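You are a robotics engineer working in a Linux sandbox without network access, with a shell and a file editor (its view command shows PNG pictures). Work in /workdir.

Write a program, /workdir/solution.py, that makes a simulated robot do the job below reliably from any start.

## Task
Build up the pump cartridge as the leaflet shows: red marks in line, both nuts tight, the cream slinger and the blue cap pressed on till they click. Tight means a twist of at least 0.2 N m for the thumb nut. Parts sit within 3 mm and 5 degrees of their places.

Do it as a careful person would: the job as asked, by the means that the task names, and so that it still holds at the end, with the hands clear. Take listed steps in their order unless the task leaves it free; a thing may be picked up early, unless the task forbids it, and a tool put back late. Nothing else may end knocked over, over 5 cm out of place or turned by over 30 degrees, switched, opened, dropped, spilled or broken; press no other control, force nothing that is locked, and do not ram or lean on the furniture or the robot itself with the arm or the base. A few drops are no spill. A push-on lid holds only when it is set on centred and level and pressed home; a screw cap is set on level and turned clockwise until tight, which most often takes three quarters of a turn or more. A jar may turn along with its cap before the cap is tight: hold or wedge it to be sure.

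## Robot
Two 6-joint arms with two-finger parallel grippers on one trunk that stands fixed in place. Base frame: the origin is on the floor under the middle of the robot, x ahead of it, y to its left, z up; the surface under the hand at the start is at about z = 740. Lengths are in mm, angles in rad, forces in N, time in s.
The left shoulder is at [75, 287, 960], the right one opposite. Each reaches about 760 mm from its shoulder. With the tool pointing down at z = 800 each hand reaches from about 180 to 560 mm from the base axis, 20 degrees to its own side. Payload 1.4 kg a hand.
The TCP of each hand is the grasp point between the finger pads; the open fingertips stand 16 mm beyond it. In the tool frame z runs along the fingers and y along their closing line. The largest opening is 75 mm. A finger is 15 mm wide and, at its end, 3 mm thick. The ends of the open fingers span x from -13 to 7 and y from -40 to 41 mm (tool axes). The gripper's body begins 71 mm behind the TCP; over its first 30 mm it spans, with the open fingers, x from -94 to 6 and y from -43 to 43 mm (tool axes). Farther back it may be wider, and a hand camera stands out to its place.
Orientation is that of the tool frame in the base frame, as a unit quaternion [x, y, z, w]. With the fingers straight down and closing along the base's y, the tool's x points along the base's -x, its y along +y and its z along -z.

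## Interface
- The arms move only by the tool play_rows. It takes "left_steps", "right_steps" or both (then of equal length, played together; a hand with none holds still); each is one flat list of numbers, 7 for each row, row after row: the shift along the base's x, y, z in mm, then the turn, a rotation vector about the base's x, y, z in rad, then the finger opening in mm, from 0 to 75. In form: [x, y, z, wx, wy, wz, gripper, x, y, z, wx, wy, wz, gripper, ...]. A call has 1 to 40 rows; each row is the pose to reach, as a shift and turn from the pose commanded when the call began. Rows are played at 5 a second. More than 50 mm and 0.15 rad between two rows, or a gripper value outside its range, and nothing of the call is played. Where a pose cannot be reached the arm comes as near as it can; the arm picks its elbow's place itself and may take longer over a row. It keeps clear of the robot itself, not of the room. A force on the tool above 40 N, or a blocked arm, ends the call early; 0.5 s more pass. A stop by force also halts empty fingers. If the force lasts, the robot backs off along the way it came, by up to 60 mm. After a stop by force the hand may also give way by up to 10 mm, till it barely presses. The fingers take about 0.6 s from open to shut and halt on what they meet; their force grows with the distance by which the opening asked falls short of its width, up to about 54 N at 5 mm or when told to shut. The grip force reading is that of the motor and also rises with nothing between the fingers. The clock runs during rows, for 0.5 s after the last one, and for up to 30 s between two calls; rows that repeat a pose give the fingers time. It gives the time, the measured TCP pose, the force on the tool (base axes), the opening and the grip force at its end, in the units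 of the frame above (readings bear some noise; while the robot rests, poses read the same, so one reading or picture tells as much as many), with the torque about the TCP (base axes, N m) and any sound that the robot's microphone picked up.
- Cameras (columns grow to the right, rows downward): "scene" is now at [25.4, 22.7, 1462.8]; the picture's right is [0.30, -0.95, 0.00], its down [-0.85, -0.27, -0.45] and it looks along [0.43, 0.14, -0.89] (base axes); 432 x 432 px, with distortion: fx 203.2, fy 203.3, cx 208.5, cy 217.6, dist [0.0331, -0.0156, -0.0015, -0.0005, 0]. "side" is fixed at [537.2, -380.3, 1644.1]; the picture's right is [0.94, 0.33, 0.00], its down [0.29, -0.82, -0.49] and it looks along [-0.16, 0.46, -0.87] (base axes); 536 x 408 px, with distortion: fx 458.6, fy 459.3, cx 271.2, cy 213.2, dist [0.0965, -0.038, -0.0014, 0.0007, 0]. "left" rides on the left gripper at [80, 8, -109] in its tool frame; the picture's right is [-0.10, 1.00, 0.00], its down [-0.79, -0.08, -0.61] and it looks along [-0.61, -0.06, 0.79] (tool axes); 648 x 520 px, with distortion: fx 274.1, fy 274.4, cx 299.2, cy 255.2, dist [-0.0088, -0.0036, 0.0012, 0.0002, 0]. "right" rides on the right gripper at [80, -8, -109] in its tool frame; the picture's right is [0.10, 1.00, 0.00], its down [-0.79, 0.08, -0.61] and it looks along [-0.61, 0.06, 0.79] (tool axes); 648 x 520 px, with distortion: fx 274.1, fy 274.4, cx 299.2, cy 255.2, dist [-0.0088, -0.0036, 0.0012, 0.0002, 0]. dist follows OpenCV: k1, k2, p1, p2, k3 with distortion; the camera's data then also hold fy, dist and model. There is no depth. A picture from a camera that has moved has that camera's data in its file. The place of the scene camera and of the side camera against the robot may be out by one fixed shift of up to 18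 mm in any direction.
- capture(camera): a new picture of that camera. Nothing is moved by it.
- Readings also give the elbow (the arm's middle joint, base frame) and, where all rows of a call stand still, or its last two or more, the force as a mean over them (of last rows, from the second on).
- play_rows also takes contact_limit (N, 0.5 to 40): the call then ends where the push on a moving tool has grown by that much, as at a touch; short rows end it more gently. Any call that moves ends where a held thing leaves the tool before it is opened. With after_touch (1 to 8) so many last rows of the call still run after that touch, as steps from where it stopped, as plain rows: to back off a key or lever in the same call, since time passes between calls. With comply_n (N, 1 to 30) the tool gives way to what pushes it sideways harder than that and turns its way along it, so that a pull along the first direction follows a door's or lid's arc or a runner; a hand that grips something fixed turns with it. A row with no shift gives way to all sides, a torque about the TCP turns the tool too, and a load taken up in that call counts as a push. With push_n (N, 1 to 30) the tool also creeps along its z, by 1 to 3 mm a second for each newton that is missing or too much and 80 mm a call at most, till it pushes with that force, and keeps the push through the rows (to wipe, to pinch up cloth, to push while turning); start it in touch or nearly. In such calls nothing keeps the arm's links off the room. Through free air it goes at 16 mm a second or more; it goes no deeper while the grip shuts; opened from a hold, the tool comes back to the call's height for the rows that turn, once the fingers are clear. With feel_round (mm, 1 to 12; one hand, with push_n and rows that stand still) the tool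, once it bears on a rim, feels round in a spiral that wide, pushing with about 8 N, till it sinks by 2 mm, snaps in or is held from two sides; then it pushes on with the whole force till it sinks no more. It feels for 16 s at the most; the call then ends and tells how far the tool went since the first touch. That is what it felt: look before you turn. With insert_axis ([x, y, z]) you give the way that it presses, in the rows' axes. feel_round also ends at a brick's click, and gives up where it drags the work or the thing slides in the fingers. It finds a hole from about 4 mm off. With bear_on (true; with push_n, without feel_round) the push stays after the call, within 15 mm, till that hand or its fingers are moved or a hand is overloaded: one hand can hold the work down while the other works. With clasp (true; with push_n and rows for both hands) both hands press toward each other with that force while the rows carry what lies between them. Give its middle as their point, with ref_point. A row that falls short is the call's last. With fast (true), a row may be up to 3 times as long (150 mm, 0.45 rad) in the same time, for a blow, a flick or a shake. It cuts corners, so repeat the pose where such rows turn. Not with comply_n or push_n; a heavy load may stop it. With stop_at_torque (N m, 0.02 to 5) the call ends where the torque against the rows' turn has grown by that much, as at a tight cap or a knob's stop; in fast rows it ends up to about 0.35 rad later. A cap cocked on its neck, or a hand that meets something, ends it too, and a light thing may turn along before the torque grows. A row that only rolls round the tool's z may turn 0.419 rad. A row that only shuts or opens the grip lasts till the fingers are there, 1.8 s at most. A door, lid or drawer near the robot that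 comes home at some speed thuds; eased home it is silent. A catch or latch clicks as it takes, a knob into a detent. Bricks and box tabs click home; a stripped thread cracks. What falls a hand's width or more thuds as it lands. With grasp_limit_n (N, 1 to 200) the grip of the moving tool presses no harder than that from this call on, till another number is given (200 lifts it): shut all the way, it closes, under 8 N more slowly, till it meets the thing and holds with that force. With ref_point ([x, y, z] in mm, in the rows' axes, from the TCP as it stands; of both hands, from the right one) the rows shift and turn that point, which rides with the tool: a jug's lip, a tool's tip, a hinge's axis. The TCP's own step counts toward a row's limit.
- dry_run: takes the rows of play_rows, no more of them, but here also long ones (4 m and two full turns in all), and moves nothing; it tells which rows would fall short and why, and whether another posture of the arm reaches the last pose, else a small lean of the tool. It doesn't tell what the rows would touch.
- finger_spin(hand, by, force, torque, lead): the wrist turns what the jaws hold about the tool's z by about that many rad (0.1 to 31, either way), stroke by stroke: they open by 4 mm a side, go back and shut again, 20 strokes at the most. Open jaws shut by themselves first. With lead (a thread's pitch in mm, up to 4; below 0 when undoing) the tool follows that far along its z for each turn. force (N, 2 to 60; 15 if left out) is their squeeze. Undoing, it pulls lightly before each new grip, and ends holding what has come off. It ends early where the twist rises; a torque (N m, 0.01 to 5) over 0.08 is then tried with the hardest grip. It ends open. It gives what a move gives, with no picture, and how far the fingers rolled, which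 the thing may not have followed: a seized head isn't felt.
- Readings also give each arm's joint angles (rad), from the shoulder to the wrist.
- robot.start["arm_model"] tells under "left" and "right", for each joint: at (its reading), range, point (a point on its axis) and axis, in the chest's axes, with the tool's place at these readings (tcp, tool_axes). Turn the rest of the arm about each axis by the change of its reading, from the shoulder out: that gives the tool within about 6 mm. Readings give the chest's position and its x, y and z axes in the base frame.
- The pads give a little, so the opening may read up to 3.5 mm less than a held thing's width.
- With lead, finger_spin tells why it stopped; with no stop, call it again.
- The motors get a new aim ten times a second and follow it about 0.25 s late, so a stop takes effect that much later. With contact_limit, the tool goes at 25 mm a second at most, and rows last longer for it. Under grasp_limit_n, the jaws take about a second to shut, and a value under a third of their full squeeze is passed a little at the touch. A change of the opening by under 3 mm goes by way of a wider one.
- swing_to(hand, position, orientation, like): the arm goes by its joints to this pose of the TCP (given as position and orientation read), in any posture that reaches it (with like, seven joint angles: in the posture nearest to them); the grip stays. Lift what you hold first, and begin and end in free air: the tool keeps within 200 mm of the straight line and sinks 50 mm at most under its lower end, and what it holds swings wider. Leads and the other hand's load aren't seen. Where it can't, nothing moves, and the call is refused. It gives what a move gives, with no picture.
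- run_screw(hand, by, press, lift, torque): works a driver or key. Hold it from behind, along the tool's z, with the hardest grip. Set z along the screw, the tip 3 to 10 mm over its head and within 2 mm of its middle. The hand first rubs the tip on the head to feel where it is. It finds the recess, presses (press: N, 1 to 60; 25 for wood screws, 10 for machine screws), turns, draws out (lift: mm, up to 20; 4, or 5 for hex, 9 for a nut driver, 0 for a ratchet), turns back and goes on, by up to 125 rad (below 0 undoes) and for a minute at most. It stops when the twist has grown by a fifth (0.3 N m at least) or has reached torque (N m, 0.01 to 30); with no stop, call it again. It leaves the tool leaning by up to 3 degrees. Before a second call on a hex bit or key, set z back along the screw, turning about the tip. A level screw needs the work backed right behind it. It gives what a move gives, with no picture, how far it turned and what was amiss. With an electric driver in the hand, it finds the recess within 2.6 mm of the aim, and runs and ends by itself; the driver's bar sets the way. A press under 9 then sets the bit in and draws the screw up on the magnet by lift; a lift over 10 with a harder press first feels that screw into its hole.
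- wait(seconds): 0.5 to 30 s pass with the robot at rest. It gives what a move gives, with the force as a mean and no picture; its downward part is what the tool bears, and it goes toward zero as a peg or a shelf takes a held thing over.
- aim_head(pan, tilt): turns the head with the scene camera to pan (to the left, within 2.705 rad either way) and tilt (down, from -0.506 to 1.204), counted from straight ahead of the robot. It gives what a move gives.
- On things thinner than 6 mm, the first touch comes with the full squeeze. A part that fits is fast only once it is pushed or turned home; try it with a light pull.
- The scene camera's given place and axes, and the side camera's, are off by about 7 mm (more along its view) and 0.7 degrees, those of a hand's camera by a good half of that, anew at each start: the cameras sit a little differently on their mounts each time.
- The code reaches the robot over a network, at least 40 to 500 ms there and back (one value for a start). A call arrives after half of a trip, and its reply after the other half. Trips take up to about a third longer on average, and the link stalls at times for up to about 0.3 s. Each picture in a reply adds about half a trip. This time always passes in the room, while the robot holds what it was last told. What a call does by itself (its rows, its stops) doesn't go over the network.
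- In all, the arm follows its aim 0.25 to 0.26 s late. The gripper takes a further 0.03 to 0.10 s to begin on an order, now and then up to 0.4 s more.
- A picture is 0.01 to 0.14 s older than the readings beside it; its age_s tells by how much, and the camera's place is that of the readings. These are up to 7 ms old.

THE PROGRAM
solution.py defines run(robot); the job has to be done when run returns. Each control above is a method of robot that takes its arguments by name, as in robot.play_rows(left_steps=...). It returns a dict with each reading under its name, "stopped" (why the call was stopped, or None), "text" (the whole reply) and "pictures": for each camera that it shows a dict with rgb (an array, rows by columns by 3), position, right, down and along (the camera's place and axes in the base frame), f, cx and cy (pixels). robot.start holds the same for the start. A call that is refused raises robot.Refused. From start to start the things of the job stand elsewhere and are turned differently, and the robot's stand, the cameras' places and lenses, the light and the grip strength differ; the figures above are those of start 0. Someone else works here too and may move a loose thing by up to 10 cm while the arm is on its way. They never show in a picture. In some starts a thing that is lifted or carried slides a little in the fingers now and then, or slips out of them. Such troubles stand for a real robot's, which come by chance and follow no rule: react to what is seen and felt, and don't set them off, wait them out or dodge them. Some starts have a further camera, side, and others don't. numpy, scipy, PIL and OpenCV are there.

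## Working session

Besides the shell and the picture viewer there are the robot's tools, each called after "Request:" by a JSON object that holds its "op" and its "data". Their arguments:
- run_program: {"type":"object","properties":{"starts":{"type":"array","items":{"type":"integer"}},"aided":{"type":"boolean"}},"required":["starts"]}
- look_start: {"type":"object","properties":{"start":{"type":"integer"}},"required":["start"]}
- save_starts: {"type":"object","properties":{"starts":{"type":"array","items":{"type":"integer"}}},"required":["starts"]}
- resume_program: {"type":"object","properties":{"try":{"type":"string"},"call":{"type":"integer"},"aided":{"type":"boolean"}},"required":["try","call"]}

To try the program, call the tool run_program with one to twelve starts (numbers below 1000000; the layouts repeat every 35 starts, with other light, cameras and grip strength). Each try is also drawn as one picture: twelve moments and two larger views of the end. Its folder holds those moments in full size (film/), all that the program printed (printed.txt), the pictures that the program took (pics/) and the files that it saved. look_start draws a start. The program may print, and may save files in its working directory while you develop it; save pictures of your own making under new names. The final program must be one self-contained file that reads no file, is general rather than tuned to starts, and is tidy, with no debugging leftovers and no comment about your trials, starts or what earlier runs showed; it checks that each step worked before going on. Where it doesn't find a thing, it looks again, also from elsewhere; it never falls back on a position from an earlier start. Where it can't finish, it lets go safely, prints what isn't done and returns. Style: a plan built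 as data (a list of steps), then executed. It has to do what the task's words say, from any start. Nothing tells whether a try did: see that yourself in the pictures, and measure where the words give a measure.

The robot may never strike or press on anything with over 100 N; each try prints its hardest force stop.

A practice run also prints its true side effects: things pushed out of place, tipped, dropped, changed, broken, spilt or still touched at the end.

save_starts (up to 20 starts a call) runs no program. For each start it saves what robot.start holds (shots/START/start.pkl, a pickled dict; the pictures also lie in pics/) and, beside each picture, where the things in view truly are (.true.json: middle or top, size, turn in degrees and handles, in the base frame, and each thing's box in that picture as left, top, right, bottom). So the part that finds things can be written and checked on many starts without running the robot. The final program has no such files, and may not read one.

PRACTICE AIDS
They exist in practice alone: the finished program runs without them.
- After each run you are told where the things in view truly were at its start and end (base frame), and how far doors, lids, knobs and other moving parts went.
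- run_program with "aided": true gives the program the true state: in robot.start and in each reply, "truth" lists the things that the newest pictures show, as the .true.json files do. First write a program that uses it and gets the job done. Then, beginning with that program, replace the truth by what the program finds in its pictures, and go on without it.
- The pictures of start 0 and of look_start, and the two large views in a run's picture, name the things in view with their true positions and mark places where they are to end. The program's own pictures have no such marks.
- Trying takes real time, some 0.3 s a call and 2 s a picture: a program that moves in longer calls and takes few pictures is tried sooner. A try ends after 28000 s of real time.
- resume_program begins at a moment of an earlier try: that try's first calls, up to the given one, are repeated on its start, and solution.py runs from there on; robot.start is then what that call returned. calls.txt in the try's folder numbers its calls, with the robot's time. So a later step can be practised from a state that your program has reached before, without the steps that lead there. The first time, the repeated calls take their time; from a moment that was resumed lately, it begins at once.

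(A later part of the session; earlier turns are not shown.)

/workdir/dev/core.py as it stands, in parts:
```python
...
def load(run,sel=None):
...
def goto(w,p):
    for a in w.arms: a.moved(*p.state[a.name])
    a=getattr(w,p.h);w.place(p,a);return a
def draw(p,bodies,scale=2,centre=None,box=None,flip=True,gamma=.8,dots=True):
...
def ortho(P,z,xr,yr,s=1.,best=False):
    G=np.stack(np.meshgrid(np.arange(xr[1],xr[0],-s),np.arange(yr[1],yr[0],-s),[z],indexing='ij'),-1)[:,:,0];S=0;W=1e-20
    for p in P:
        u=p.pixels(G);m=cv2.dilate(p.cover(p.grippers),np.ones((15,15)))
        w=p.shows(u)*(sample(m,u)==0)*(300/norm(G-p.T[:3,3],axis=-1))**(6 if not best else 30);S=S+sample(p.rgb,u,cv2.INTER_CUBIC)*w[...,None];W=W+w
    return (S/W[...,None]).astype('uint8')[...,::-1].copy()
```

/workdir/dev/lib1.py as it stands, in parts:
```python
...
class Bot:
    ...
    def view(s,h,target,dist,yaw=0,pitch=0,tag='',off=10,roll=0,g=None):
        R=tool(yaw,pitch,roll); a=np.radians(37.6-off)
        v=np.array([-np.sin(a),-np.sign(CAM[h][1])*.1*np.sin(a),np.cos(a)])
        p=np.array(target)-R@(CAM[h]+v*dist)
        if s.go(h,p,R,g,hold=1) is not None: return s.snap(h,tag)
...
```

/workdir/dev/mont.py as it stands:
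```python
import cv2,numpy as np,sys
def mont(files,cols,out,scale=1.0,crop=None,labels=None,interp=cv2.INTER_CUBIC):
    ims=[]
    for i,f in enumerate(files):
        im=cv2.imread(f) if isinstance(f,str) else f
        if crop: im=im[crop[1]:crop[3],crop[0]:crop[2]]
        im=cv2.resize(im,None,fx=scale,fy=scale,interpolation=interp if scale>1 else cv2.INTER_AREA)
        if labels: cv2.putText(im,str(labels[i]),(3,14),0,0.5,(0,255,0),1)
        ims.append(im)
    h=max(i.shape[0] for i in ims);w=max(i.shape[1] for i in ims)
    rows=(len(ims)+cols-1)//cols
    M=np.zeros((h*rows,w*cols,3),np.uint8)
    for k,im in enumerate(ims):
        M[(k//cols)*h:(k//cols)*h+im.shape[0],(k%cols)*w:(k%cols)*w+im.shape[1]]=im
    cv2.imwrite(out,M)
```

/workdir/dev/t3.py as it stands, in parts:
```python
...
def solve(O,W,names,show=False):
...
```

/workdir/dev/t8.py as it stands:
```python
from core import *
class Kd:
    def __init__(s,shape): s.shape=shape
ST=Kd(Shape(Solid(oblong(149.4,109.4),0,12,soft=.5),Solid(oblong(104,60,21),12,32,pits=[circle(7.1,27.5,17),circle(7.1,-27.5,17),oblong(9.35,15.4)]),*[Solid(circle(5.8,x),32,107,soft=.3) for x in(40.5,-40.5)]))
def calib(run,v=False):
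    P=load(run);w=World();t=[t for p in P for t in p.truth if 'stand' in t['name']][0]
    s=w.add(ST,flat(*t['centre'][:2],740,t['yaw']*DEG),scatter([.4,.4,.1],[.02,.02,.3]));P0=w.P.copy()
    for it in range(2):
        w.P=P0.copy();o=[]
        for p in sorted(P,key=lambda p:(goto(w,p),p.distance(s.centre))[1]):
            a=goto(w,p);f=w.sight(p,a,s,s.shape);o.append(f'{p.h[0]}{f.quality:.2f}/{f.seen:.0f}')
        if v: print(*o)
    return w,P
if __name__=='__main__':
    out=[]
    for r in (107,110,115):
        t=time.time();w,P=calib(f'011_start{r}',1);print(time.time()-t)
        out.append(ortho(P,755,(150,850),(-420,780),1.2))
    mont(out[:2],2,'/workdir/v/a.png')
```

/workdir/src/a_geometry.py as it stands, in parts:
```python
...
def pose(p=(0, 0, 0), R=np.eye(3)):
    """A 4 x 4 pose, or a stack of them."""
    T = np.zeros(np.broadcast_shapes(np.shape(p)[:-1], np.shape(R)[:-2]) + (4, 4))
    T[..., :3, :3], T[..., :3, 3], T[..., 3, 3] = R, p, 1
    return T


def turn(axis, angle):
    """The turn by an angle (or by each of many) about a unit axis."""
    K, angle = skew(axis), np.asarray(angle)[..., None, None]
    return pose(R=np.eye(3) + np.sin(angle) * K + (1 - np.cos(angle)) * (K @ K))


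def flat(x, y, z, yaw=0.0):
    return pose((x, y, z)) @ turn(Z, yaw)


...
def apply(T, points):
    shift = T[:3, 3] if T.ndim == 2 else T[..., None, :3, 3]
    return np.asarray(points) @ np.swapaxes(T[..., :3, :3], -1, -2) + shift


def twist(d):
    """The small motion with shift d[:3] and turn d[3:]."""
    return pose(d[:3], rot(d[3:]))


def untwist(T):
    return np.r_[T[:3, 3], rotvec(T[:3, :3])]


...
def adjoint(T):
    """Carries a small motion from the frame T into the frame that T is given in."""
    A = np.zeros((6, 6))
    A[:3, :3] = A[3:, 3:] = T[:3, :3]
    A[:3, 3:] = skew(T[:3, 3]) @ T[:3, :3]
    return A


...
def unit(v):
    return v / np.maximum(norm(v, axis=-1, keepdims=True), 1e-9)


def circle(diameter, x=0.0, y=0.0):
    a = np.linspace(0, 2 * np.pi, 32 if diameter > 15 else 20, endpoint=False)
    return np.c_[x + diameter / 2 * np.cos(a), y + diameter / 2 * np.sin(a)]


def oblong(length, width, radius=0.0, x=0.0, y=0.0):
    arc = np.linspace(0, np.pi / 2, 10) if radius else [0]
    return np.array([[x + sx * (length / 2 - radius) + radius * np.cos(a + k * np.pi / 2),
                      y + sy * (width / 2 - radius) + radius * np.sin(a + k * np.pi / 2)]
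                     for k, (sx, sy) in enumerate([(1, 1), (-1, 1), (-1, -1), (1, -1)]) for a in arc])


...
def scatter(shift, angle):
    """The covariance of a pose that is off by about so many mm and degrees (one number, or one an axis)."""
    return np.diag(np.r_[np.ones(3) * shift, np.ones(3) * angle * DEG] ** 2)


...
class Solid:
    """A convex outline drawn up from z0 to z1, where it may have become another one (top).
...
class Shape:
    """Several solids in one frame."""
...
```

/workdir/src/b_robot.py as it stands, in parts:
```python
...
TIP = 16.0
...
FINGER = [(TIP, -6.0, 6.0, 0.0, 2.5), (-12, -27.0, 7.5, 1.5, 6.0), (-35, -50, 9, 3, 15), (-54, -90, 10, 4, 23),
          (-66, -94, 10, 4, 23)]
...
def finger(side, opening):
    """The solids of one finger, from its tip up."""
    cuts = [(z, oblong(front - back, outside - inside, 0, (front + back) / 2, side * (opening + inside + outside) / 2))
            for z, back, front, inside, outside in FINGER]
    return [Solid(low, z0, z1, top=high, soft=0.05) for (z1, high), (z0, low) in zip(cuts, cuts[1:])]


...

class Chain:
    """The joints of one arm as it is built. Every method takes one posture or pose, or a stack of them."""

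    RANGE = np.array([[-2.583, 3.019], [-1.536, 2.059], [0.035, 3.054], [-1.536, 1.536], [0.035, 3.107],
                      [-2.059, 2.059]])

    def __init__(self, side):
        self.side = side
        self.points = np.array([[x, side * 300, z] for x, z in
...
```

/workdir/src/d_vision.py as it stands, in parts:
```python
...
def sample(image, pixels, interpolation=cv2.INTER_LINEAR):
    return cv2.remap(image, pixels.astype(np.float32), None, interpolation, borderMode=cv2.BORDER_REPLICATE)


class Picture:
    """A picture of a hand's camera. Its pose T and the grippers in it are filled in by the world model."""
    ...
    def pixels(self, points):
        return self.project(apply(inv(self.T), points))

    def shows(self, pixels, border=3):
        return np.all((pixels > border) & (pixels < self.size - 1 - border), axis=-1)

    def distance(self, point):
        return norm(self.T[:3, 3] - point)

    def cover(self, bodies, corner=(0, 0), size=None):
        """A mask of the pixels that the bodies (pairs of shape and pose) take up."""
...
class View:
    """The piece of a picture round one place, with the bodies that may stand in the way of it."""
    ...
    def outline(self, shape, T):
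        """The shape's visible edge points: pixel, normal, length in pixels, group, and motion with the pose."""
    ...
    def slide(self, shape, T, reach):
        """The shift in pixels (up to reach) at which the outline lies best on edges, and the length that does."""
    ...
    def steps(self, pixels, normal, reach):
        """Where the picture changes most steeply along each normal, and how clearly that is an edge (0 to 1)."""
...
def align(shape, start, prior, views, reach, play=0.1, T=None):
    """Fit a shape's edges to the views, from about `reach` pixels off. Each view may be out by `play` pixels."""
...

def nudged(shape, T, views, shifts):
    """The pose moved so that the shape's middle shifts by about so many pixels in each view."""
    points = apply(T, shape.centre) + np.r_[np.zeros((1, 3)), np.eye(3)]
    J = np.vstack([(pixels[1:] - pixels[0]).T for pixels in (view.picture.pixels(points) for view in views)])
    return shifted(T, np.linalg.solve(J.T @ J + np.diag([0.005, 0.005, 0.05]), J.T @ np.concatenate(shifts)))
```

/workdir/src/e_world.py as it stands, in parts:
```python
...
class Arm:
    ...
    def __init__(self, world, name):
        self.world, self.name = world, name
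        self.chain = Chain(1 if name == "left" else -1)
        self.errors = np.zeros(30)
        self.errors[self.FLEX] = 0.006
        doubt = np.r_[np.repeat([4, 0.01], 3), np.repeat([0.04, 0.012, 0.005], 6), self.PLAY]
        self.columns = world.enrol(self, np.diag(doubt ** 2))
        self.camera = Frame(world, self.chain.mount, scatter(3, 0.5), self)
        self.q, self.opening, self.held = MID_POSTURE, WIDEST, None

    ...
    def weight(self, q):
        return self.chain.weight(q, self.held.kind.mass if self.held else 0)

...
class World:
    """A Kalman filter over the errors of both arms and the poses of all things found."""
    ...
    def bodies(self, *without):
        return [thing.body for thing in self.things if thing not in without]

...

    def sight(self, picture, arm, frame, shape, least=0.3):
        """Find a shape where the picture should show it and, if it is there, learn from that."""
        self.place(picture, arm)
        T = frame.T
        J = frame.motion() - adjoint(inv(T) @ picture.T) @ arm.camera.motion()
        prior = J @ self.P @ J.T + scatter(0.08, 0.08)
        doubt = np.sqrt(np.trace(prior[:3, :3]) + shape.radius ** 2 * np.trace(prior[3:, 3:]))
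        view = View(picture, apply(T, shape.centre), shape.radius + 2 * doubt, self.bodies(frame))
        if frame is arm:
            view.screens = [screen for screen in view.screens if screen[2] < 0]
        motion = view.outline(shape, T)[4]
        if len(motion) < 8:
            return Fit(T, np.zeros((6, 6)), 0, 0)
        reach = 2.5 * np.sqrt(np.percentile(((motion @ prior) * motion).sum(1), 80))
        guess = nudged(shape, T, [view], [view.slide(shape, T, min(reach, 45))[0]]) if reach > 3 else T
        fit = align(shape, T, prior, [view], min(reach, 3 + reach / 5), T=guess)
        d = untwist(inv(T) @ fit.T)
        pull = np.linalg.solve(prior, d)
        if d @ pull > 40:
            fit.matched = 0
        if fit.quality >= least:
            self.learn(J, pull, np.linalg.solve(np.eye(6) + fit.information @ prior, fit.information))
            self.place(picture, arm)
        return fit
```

View /workdir/v/a.png

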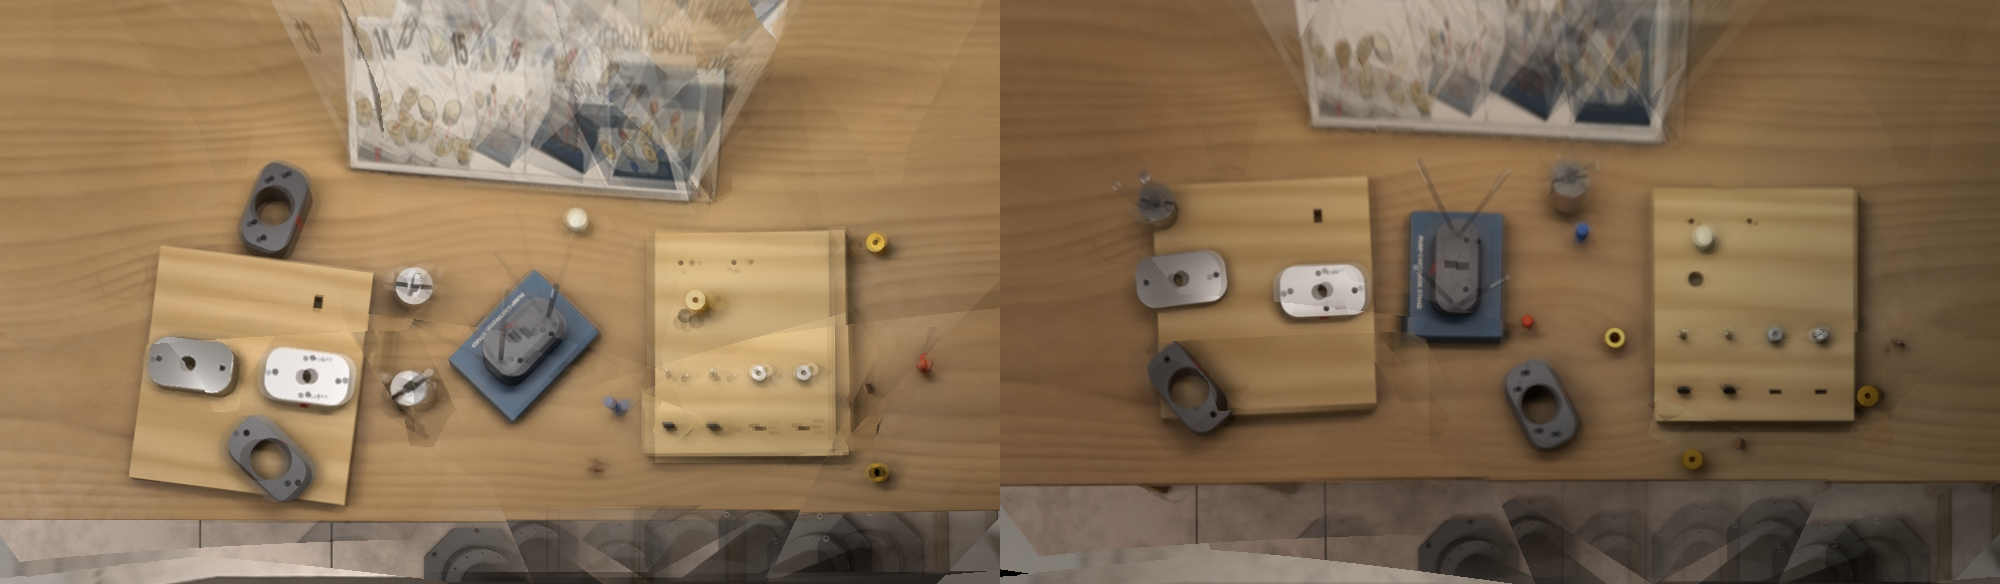

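```bash
cd /workdir; python - <<'E'
s=open('src/e_world.py').read()
a=s.index("        guess = nudged(");b=s.index("        d = untwist(inv(T) @ fit.T)")
s=s[:a]+'''        guesses = [T]
        if reach > 3:
            turns = (0,) if reach < 15 else (0, -4, 4, -8, 8)
            guesses += [nudged(shape, turned, [view], [view.slide(shape, turned, min(reach, 70))[0]])
                        for turned in T @ turn(Z, np.array(turns) * DEG)]
        fit = max((align(shape, T, prior, [view], min(reach, 3 + reach / 5), T=guess) for guess in guesses),
                  key=lambda fit: fit.matched)
'''+s[b:]
s=s.replace('least=0.3','least=0.45')
open('src/e_world.py','w').write(s)
E
cat >> dev/core.py <<'E'
from scipy.spatial import cKDTree
def shapefit(items,make,th,prior,iters=4,play=1.,sd=3.,reach=4,name=''):
    """items: list of [pictures,T,bodies]"""
    th=np.array(th,float);n=len(th);th0=th.copy()
    for it in range(iters):
        H=np.eye(n)/np.array(sd)**2;g=H@(th0-th);Q=[];R=[]
        for item in items:
            P,T=item[:2];mk=(lambda t:make(t,*item[3:]));m0=mk(th);ms=[mk(th+.05*e) for e in np.eye(n)]
            V=[View(p,apply(T,m0.centre),m0.radius+10,item[2]) for p in P]
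            f=align(m0,T,prior,V,reach if it<2 else 2,play);item[1]=T=f.T;Q.append(f.quality);rows=[]
            if f.quality<.3: continue
            for k,v in enumerate(V):
                px,nn,ln,gr,mo=v.outline(m0,T)
                if len(px)<5: continue
                wd=(reach/2.5 if it<2 else .8);pl,st=v.steps(px,nn,reach);tr=st/(1+(pl/wd)**2)**2;b=np.arange(len(px)),tr.argmax(1);o=px+nn*pl[b][:,None]
                def res(m):
                    a=v.outline(m,T);d,i=cKDTree(np.c_[a[0],a[3]*100,a[1]*8]).query(np.c_[px,gr*100,nn*8]);return ((px-a[0][i])*unit(a[1][i]+nn)).sum(1)
                A=np.array([-res(m)/.05 for m in ms]).T;w=tr[b]*np.minimum(ln/3,1)*(np.abs(A).max(1)<5)/.16
                S=np.zeros((len(px),2*len(V)));S[:,2*k:2*k+2]=nn;rows.append((A,np.c_[mo,S],w,pl[b]))
            A,Jm,w,r=map(np.concatenate,zip(*rows));K=np.diag(np.r_[np.zeros(6),np.full(2*len(V),play**-2)]);K[:6,:6]=np.linalg.inv(prior)
            Hp=np.linalg.inv(Jm.T@(Jm*w[:,None])+K);C=A.T@(Jm*w[:,None])
            H+=A.T@(A*w[:,None])-C@Hp@C.T;g+=A.T@(w*r)-C@Hp@(Jm.T@(w*r))
        th=th+np.linalg.solve(H,g)*1.2
    print(name,th.round(2),'sd',np.sqrt(np.diag(np.linalg.inv(H))).round(2),'q',np.mean(Q).round(2),np.min(Q).round(2),len(Q))
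    return th
E
cat > dev/t9.py <<'E'
from t8 import *
D={}
for r in range(105,117): D[r]=calib(f'011_start{r}',r<108)
for w,P in D.values():
    for p in P: p.grippers=p.grippers[:]
pickle.dump(D,open('cal.pkl','wb'))
def tray(t): return Shape(Solid(oblong(t[0]+t[1],t[2]+t[3],0,(t[1]-t[0])/2,(t[2]-t[3])/2),0,15,pits=[oblong(t[4],t[5],0,0,y) for y in(-110,-165)]+[circle(t[6],t[7],t[8]),circle(7,t[9],t[10]),circle(7,t[9],t[11])]))
I=[]
for w,P in D.values():
    t=max([t for p in P for t in p.truth if t['name']=='long vane'],key=lambda t:t['centre'][1]);T=flat(*t['centre'][:2],740,(t['yaw']+90)*DEG)
    I.append([[p for p in P if p.h=='right'],T,w.bodies()])
shapefit(I,tray,[35,243,37,205,5.5,15,19,135,-15,204,-9,-79],scatter([1,1,1],[.3,.3,1]),iters=5,play=2,reach=5)
E
cd dev; time python t9.py
```

```text
r0.26/1522 l0.74/1325 l0.68/1440 l0.68/1414 l0.74/1253 l0.77/1348 r0.22/1319 r0.37/1016 r0.43/300 l0.75/1352 r0.00/0 l0.00/0 r0.69/1193 r0.65/1093 l0.00/0 r0.49/82
r0.70/1460 l0.75/1309 l0.68/1414 l0.67/1411 l0.77/1351 l0.74/1255 r0.70/1087 r0.66/946 l0.76/1352 r0.64/208 r0.00/0 r0.69/1195 l0.00/0 r0.64/1093 l0.00/0 r0.46/71
l0.33/1633 l0.31/1584 r0.20/1240 l0.32/1542 r0.00/1714 l0.72/1303 l0.73/776 r0.60/63 l0.69/99 l0.00/0 r0.63/45 r0.27/296 r0.19/723 l0.57/673 r0.18/1047 r0.00/0
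l0.69/1472 l0.75/1370 l0.59/1473 r0.33/1048 r0.42/1452 l0.72/1302 l0.71/808 l0.71/46 l0.62/102 r0.11/560 r0.80/456 r0.85/266 r0.79/730 l0.58/675 r0.62/1013 r0.00/0
l0.18/773 l0.29/1162 l0.19/711 l0.23/2017 l0.33/1787 l0.65/814 r0.47/862 r0.34/1309 r0.56/501 l0.00/0 r0.43/22 l0.70/519 r0.00/0 r0.77/975 r0.24/865 r0.00/0
l0.78/642 l0.75/540 l0.69/1093 l0.70/1810 l0.73/1680 r0.81/803 l0.72/799 r0.70/1261 r0.84/453 l0.00/0 r0.00/0 l0.70/518 r0.00/0 r0.76/966 r0.72/846 r0.00/0
 [ 34.75 244.69  34.75 204.85   5.42  14.71  18.66 134.96 -15.17 205.03 -10.16 -80.22] sd [0.03 0.12 0.09 0.05 0.05 0.08 0.06 0.07 0.08 0.11 0.11 0.09] q 0.5 0.31 12
real	0m57.473s
user	0m55.951s
sys	0m0.932s
```

```bash
cd /workdir/dev; cat > t10.py <<'E'
from t8 import *
out=[]
for run in (106,107):
    P=load(f'011_start{run}');w=World();t=[t for p in P for t in p.truth if 'stand' in t['name']][0]
    s=w.add(ST,flat(*t['centre'][:2],740,t['yaw']*DEG),scatter([.4,.4,.1],[.02,.02,.3]))
    for p in sorted(P,key=lambda p:(goto(w,p),p.distance(s.centre))[1])[:4]:
        a=goto(w,p);T=s.T;f=w.sight(p,a,s,s.shape,2);print(untwist(inv(T)@f.T),f.quality)
        im=draw(p,[(s.shape,T)],1,s.centre,400);im2=draw(p,[(s.shape,f.T)],1,s.centre,400);im[(im2==(0,255,0)).all(2)]=(0,0,255);out.append(im)
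mont(out,4,'/workdir/v/a.png')
E
python t10.py
```

```text
[-11.93 -35.41 -15.32  -0.08   0.04   0.01] 0.32774063500720274
[-11.36 -48.54  -7.4   -0.02   0.05   0.02] 0.3117948763467593
[ 38.84 -93.45 -21.59  -0.21  -0.02   0.05] 0.196413923398259
[-22.05 -30.98 -19.93  -0.09   0.03   0.01] 0.31746798993526865
[33.63 15.13  3.59  0.04 -0.07 -0.  ] 0.17774942731269008
[41.24 19.19  1.83  0.04 -0.09 -0.04] 0.2892448071224432
[ 21.43  15.83 -18.18  -0.01  -0.1    0.01] 0.1858029427167402
[54.95  4.59 -4.41  0.03 -0.08  0.  ] 0.22808448626522212
```

View /workdir/v/a.png

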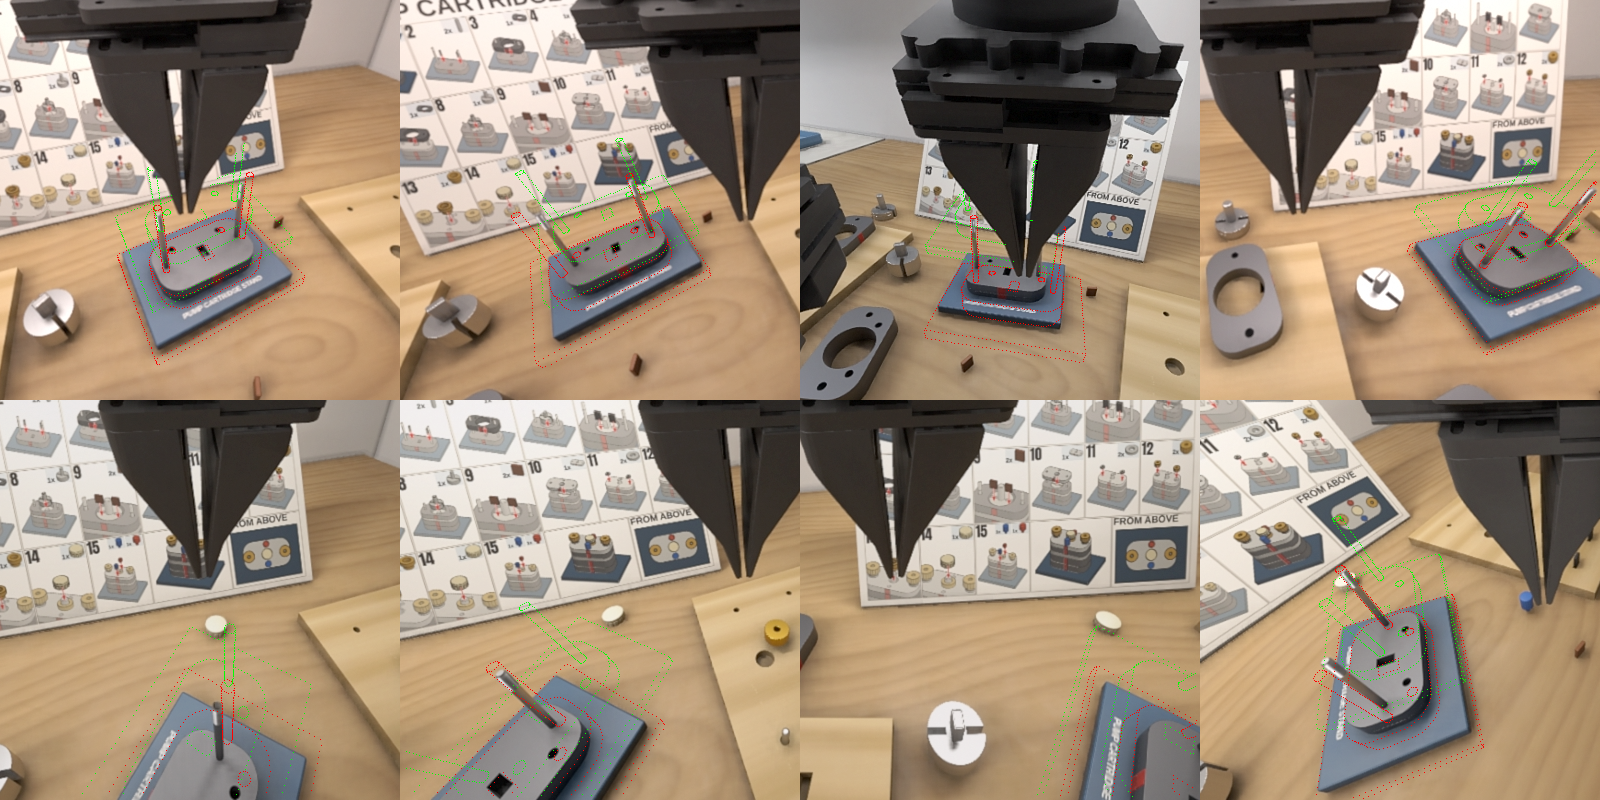

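```bash
cd /workdir; python - <<'E'
s=open('src/d_vision.py').read()
a=s.index("def nudged(")
s=s[:a]+'''def nudged(shape, T, prior, views, shifts):
    """The likeliest change of the pose that shifts the shape's middle by so many pixels in each view."""
    steps = np.r_[np.zeros((1, 3)), np.eye(3), np.cross(np.eye(3), shape.centre)] * 0.01
    points = apply(T, shape.centre + steps)
    J = np.vstack([(pixels[1:] - pixels[0]).T * 100 for pixels in (view.picture.pixels(points) for view in views)])
    return T @ twist(prior @ J.T @ np.linalg.solve(J @ prior @ J.T + np.eye(len(J)) / 2, np.concatenate(shifts)))
'''
open('src/d_vision.py','w').write(s)
s=open('src/e_world.py').read()
s=s.replace("nudged(shape, turned, [view]","nudged(shape, turned, prior, [view]")
s=s.replace("self.held.kind.mass if self.held else 0)","self.held.kind.mass if self.held else 0) - self.usual_weight")
s=s.replace("        self.errors = np.zeros(30)\n","        self.usual_weight = self.chain.weight(MID_POSTURE, 0)\n        self.errors = np.zeros(30)\n")
open('src/e_world.py','w').write(s)
E
cd dev; cat > t9.py <<'E'
from t8 import *
D={}
for r in range(105,117): D[r]=calib(f'011_start{r}',r in(106,107))
pickle.dump(D,open('cal.pkl','wb'))
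E=np.array([a.errors for w,P in D.values() for a in w.arms]);print(E.mean(0)[6:24]/DEG,E.std(0)[6:24]/DEG,sep='\n')
out=[]
for r in (108,110,111,116):
    w,P=D[r];out.append(ortho(P,755,(280,780),(-420,780),1.25,True))
mont(out,2,'/workdir/v/a.png')
E
time python t9.py
```

```text
l0.68/1472 l0.74/1369 r0.74/910 l0.58/1473 r0.75/1373 l0.72/1301 l0.71/799 l0.66/37 r0.38/91 l0.70/102 r0.80/458 r0.84/266 r0.79/729 l0.58/677 r0.70/1015 r0.00/0
l0.69/1472 l0.74/1370 l0.58/1473 r0.75/908 r0.75/1374 l0.72/1302 l0.70/821 l0.67/73 l0.61/102 r0.55/93 r0.80/471 r0.85/266 r0.80/720 l0.58/675 r0.71/981 r0.00/0
l0.77/641 l0.69/1093 l0.74/541 l0.70/1810 l0.73/1676 l0.73/745 r0.81/838 r0.69/1265 r0.85/514 l0.00/0 r0.00/0 l0.69/519 r0.00/0 r0.78/969 r0.72/847 r0.00/0
l0.78/641 l0.75/540 l0.70/1810 l0.69/1093 l0.73/1676 l0.73/728 r0.81/805 r0.70/1261 r0.84/507 l0.00/0 r0.21/19 l0.70/519 r0.00/0 r0.78/967 r0.72/846 r0.00/0
[-0.1   0.52  0.54 -0.2  -0.47 -0.36  0.12 -0.11 -0.01 -0.03 -0.15 -0.01  0.34  0.02  0.27  0.42  0.37  0.34]
[0.58 0.62 0.92 1.63 1.56 1.93 0.19 0.15 0.27 0.3  0.31 0.21 0.   0.07 0.14 0.13 0.04 0.  ]
real	0m40.179s
user	0m38.890s
sys	0m0.720s
```

View /workdir/v/a.png

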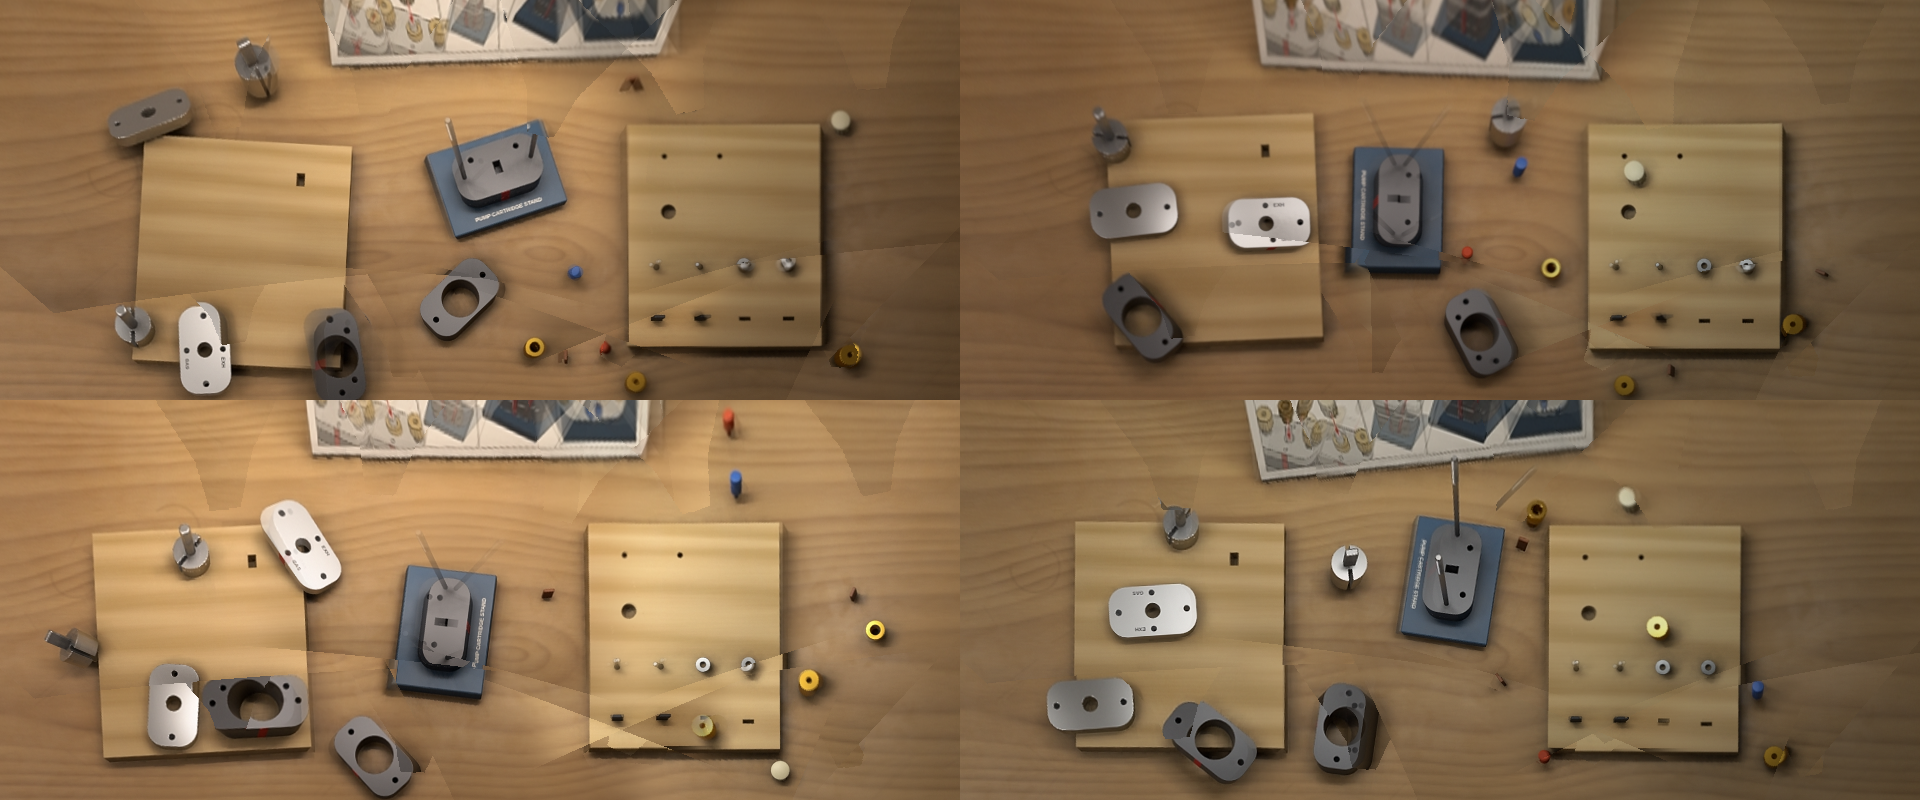

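```bash
cd /workdir/dev; cat > t11.py <<'E'
from t8 import *
from scipy.optimize import minimize
D=pickle.load(open('cal.pkl','rb'))
def xy(c,r): return 780-1.25*(r%400),780-1.25*(c%960)
I=[[[p for p in D[r][1] if p.h=='left'],flat(*xy(c,rr),740,a*DEG),D[r][0].bodies()] for r,c,rr,a in[(108,243,254,-2.6),(110,1215,230,2.3),(111,202,642,2.6),(116,1180,635,-.3)]]
shapefit(I,lambda t:Shape(Solid(oblong(t[0],t[1]),0,15,pits=[oblong(15.4,9.4,0,t[2],t[3])])),[280,260,95,-68],scatter([3,3,1],[.3,.3,1]),iters=4,play=2,reach=5)
out=[]
for r,c,rr,a in[(108,495,60,2),(110,1428,72,-2),(111,477,457,0),(116,1425,464,6)]:
    w,P=D[r];U,V=np.meshgrid(np.arange(260,-260,-2.),np.arange(420,-40,-2.))
    ms=[cv2.dilate(p.cover(p.grippers),np.ones((15,15))) for p in P];gs=[cv2.GaussianBlur(np.log(p.rgb.mean(2).astype('f4')+5),(0,0),1.5) for p in P];gs=[g-cv2.GaussianBlur(g,(0,0),12) for g in gs]
    def pts(x): return apply(flat(x[0],xy(c,rr)[1],740,x[1]*DEG),np.stack([V*np.sin(x[2]*DEG),U,V*np.cos(x[2]*DEG)],-1))
    def cost(x):
        G=pts(x)[60:205:2,35:-35:2];W=np.array([p.shows(p.pixels(G))*(sample(m,p.pixels(G))==0) for p,m in zip(P,ms)]);S=np.array([sample(g,p.pixels(G)) for p,g in zip(P,gs)]);m=(S*W).sum(0)/(W.sum(0)+1e-9);return ((S-m)**2*W).sum()/W.sum()
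    x0=min(([xy(c,rr)[0]+d,a,l] for l in range(10,45,3) for d in(5,15,25)),key=cost);o=minimize(cost,x0,method='Nelder-Mead',options=dict(maxfev=70,initial_simplex=np.r_[[x0],x0+np.diag([4,1,2])]));print(o.x,o.fun,xy(c,rr))
    G=pts(o.x);W=np.array([p.shows(p.pixels(G))*(sample(m,p.pixels(G))==0) for p,m in zip(P,ms)])[...,None];im=((np.array([sample(p.rgb,p.pixels(G)) for p in P])*W).sum(0)/(W.sum(0)+1e-9)).astype('uint8');out.append(im[...,::-1].copy())
mont(out,4,'/workdir/v/a.png',1.5)
# fingers, from start pictures
I=[]
for s in range(0,36):
    d=pickle.load(open(f'/workdir/shots/{s}/start.pkl','rb'))
    for h,sd in(('left',1),('right',-1)):
        p=Picture(d['pictures'][h]);p.T=Chain(sd).mount;I.append([[p],pose(),[],d[h+'_opening']])
def tips(t,g):
    FINGER[:3]=[(16,t[0],t[1],0,t[2]),(-12,t[3],t[4],t[5],t[6]),(-35,t[7],t[8],t[9],t[10])]
    return Shape(*finger(1,g)[:2],*finger(-1,g)[:2])
A=adjoint(pose([80,0,-109]));pr=A@scatter(2.5,.4)@A.T
th=[-6,6,2.5,-27,7.5,1.5,6,-50,9,3,15]
out=[]
for it in I[:6]:
    sh=tips(th,it[3]);f=align(sh,pose(),pr,[View(it[0][0],sh.centre,80)],10);print(untwist(f.T),f.quality)
    for sg in(1,-1): out.append(draw(it[0][0],[(sh,f.T)],3,[0,sg*41,-8],85,gamma=.6))
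mont(out,6,'/workdir/v/b.png')
E
time python t11.py
```

```text
 [279.54 260.41  95.73 -68.24] sd [0.31 0.3  0.17 0.13] q 0.53 0.43 4
[719.51   2.24  30.09] 0.006115361346187235 (705.0, 161.25)
[702.82  -2.37  29.78] 0.0037970979672401956 (690.0, 195.0)
[723.48   0.13  30.29] 0.006959923287666517 (708.75, 183.75)
[714.23   6.24  29.66] 0.0045179034184885175 (700.0, 198.75)
[ 1.67  1.51  3.17  0.    0.02 -0.01] 0.15910203654759625
[-1.56 -0.58 -0.11 -0.    0.01  0.01] 0.16251654363361182
[ 0.44  1.52  4.05  0.01  0.01 -0.01] 0.12183409221977941
[ 1.81 -1.03  4.43  0.    0.02  0.  ] 0.13384139887852986
[ 1.27  0.64  2.96 -0.    0.01  0.  ] 0.1802908639330883
[-0.65 -2.27  2.95  0.    0.02  0.01] 0.1666101257813612
real	0m11.031s
user	0m10.628s
sys	0m0.208s
```

View /workdir/v/a.png

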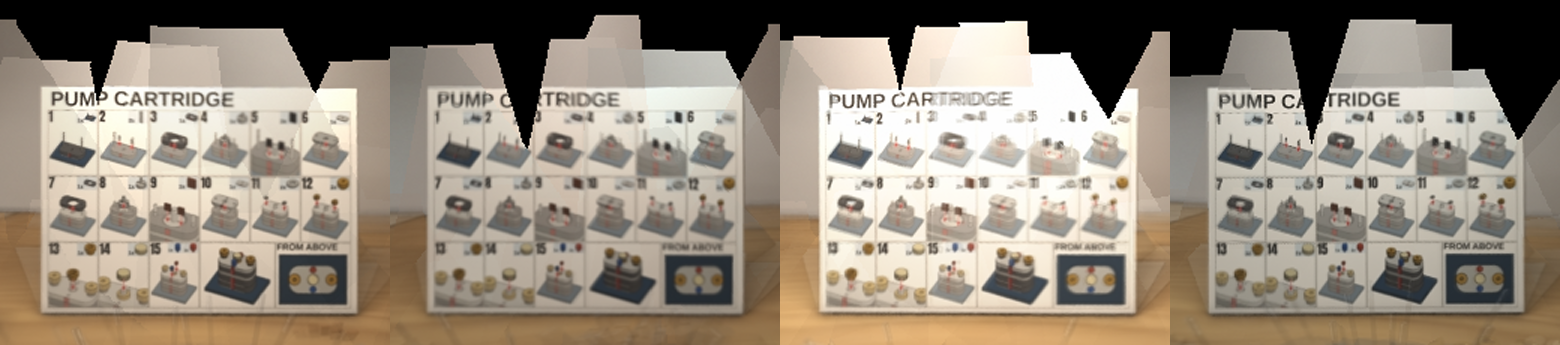

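View /workdir/v/b.png

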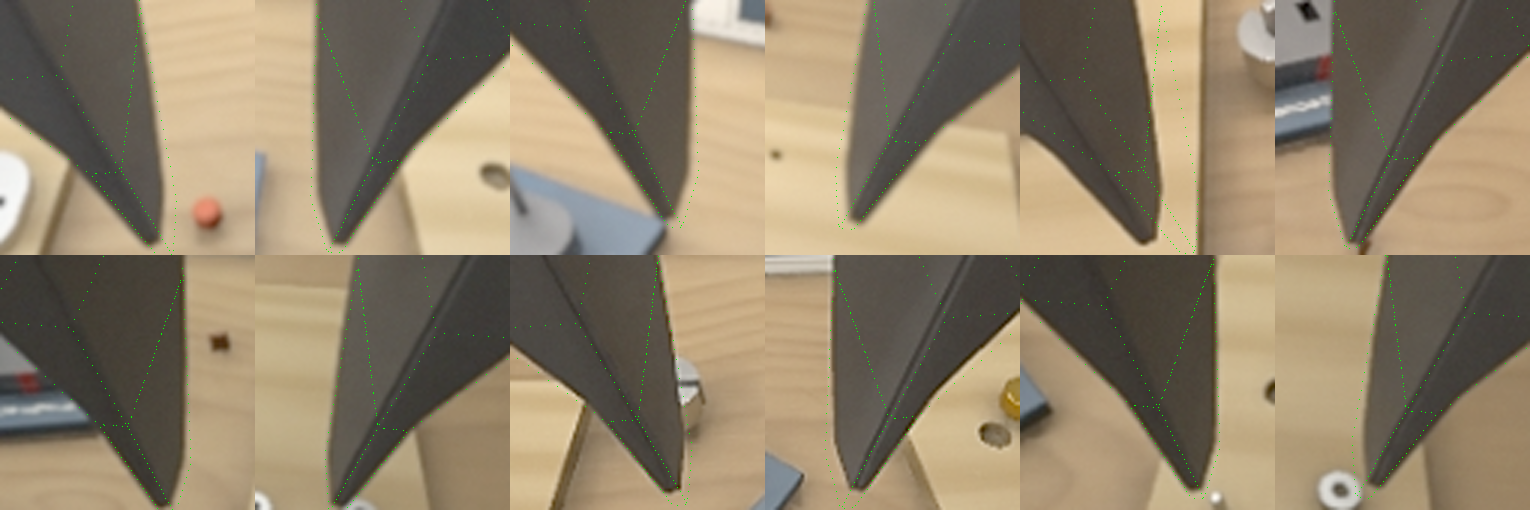

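```bash
cd /workdir; python - <<'E'
s=open('src/b_robot.py').read()
s=s.replace('''class Chain:''','''class Fingertips(Shape):
    """The fingers' ends as the hand's own camera sees them: dark shapes with nothing but an outline."""

    def __init__(self, opening):
        super().__init__(*finger(1, opening)[:2], *finger(-1, opening)[:2])
        for solid in self.solids:
            solid.sharp[:] = False

    def edges(self, eye):
        edges = super().edges(eye)
        return edges[(edges[:, 6] % 4 == SIDE) | (edges[:, 2] == TIP)]


class Chain:''')
open('src/b_robot.py','w').write(s)
E
cd dev; ls ../runs/011_start105/pics | head -8; cat > t12.py <<'E'
import core,json
from core import *
o0=View.outline
View.outline=lambda s,sh,T:o0(s,sh.alt[s.picture.g],T)
I=[]
for run in [f'011_start{r}' for r in range(105,117)]+['008_start2']:
    P=load(run,lambda m:m['tag'] in('s','open'))
    for h,sd in(('left',1),('right',-1)):
        Q=[p for p in P if p.h==h]
        if not Q: continue
        if '011' in run:
            Q=[Q[5]];f=f'/workdir/runs/{run}/pics/000_{h}';p=Picture(dict(json.load(open(f+'.json')),rgb=cv2.imread(f+'.png')[...,::-1]));p.state={h:(0,75)};Q.append(p)
        for p in Q: p.T=Chain(sd).mount;p.g=round(p.state[h][1])
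        I.append([Q,pose(),[],[p.g for p in Q]])
def tips(t,gs):
    FINGER[:3]=[(16,t[0],t[1],t[11],t[2]),(t[12],t[3],t[4],t[5],t[6]),(-35,t[7],t[8],t[9],t[10])]
    s=Fingertips(75);s.alt={g:Fingertips(g) for g in gs};return s
A=adjoint(pose([80,0,-109]));pr=A@scatter(2.5,.4)@A.T
th=[-6,6,2.5,-27,7.5,1.5,6,-50,9,3,15,0,-12]
for it in I:
    sh=tips(th,it[3]);V=[View(p,sh.centre,80) for p in it[0]];it[1]=align(sh,pose(),pr,V,4,T=nudged(sh,pose(),pr,V[-1:],[V[-1].slide(sh,pose(),20)[0]])).T
a0=core.align
core.align=lambda sh,T,prior,V,reach,play:a0(sh,pose(),prior,V,reach,play,T=T)
for k in range(2):
    th=shapefit(I,tips,th,pr,iters=3,play=.1,reach=3)
    E=np.array([untwist(inv(it[1])@pose([80,0,-109]))-[80,0,-109,0,0,0] for it in I])*[1,1,1,57,57,57];print(E.mean(0),E.std(0));print(np.mean([apply(it[1],[0,0,16]) for it in I],0))
out=[]
for it in I[:4]:
    sh=tips(th,it[3])
    for sg in(1,-1): out.append(draw(it[0][1],[(sh,it[1])],3,[0,sg*41,-8],85,gamma=.6))
    out.append(draw(it[0][0],[(sh,it[1])],3,[0,0,-8],85,gamma=.6))
mont(out,6,'/workdir/v/b.png')
E
time python t12.py
```

```text
000_left.json
000_left.png
000_right.json
000_right.png
000_scene.json
000_scene.png
000_side.json
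000_side.png
 [ -5.23   7.03   2.84 -27.86   7.24   0.58   7.65 -49.79   7.79   2.34  17.48  -0.11 -10.81] sd [0.5  0.5  0.02 0.49 0.49 0.02 0.03 0.5  0.48 0.04 0.05 0.01 0.11] q 0.69 0.28 25
[ 0.81  0.08  2.7  -0.02 -0.61  0.02] [2.67 1.64 3.4  0.22 0.21 0.25]
[ 0.51 -0.09 14.15]
 [ -5.4    6.94   2.84 -28.34   7.04   0.62   7.67 -49.82   7.51   2.26  17.49  -0.12 -10.81] sd [0.49 0.49 0.02 0.48 0.48 0.01 0.03 0.48 0.47 0.02 0.05 0.01 0.1 ] q 0.75 0.61 25
[ 0.23  0.1   2.63  0.02 -0.46  0.02] [2.69 1.69 3.67 0.25 0.17 0.27]
[ 0.76 -0.03 14.01]
real	0m30.488s
user	0m30.050s
sys	0m0.179s
```

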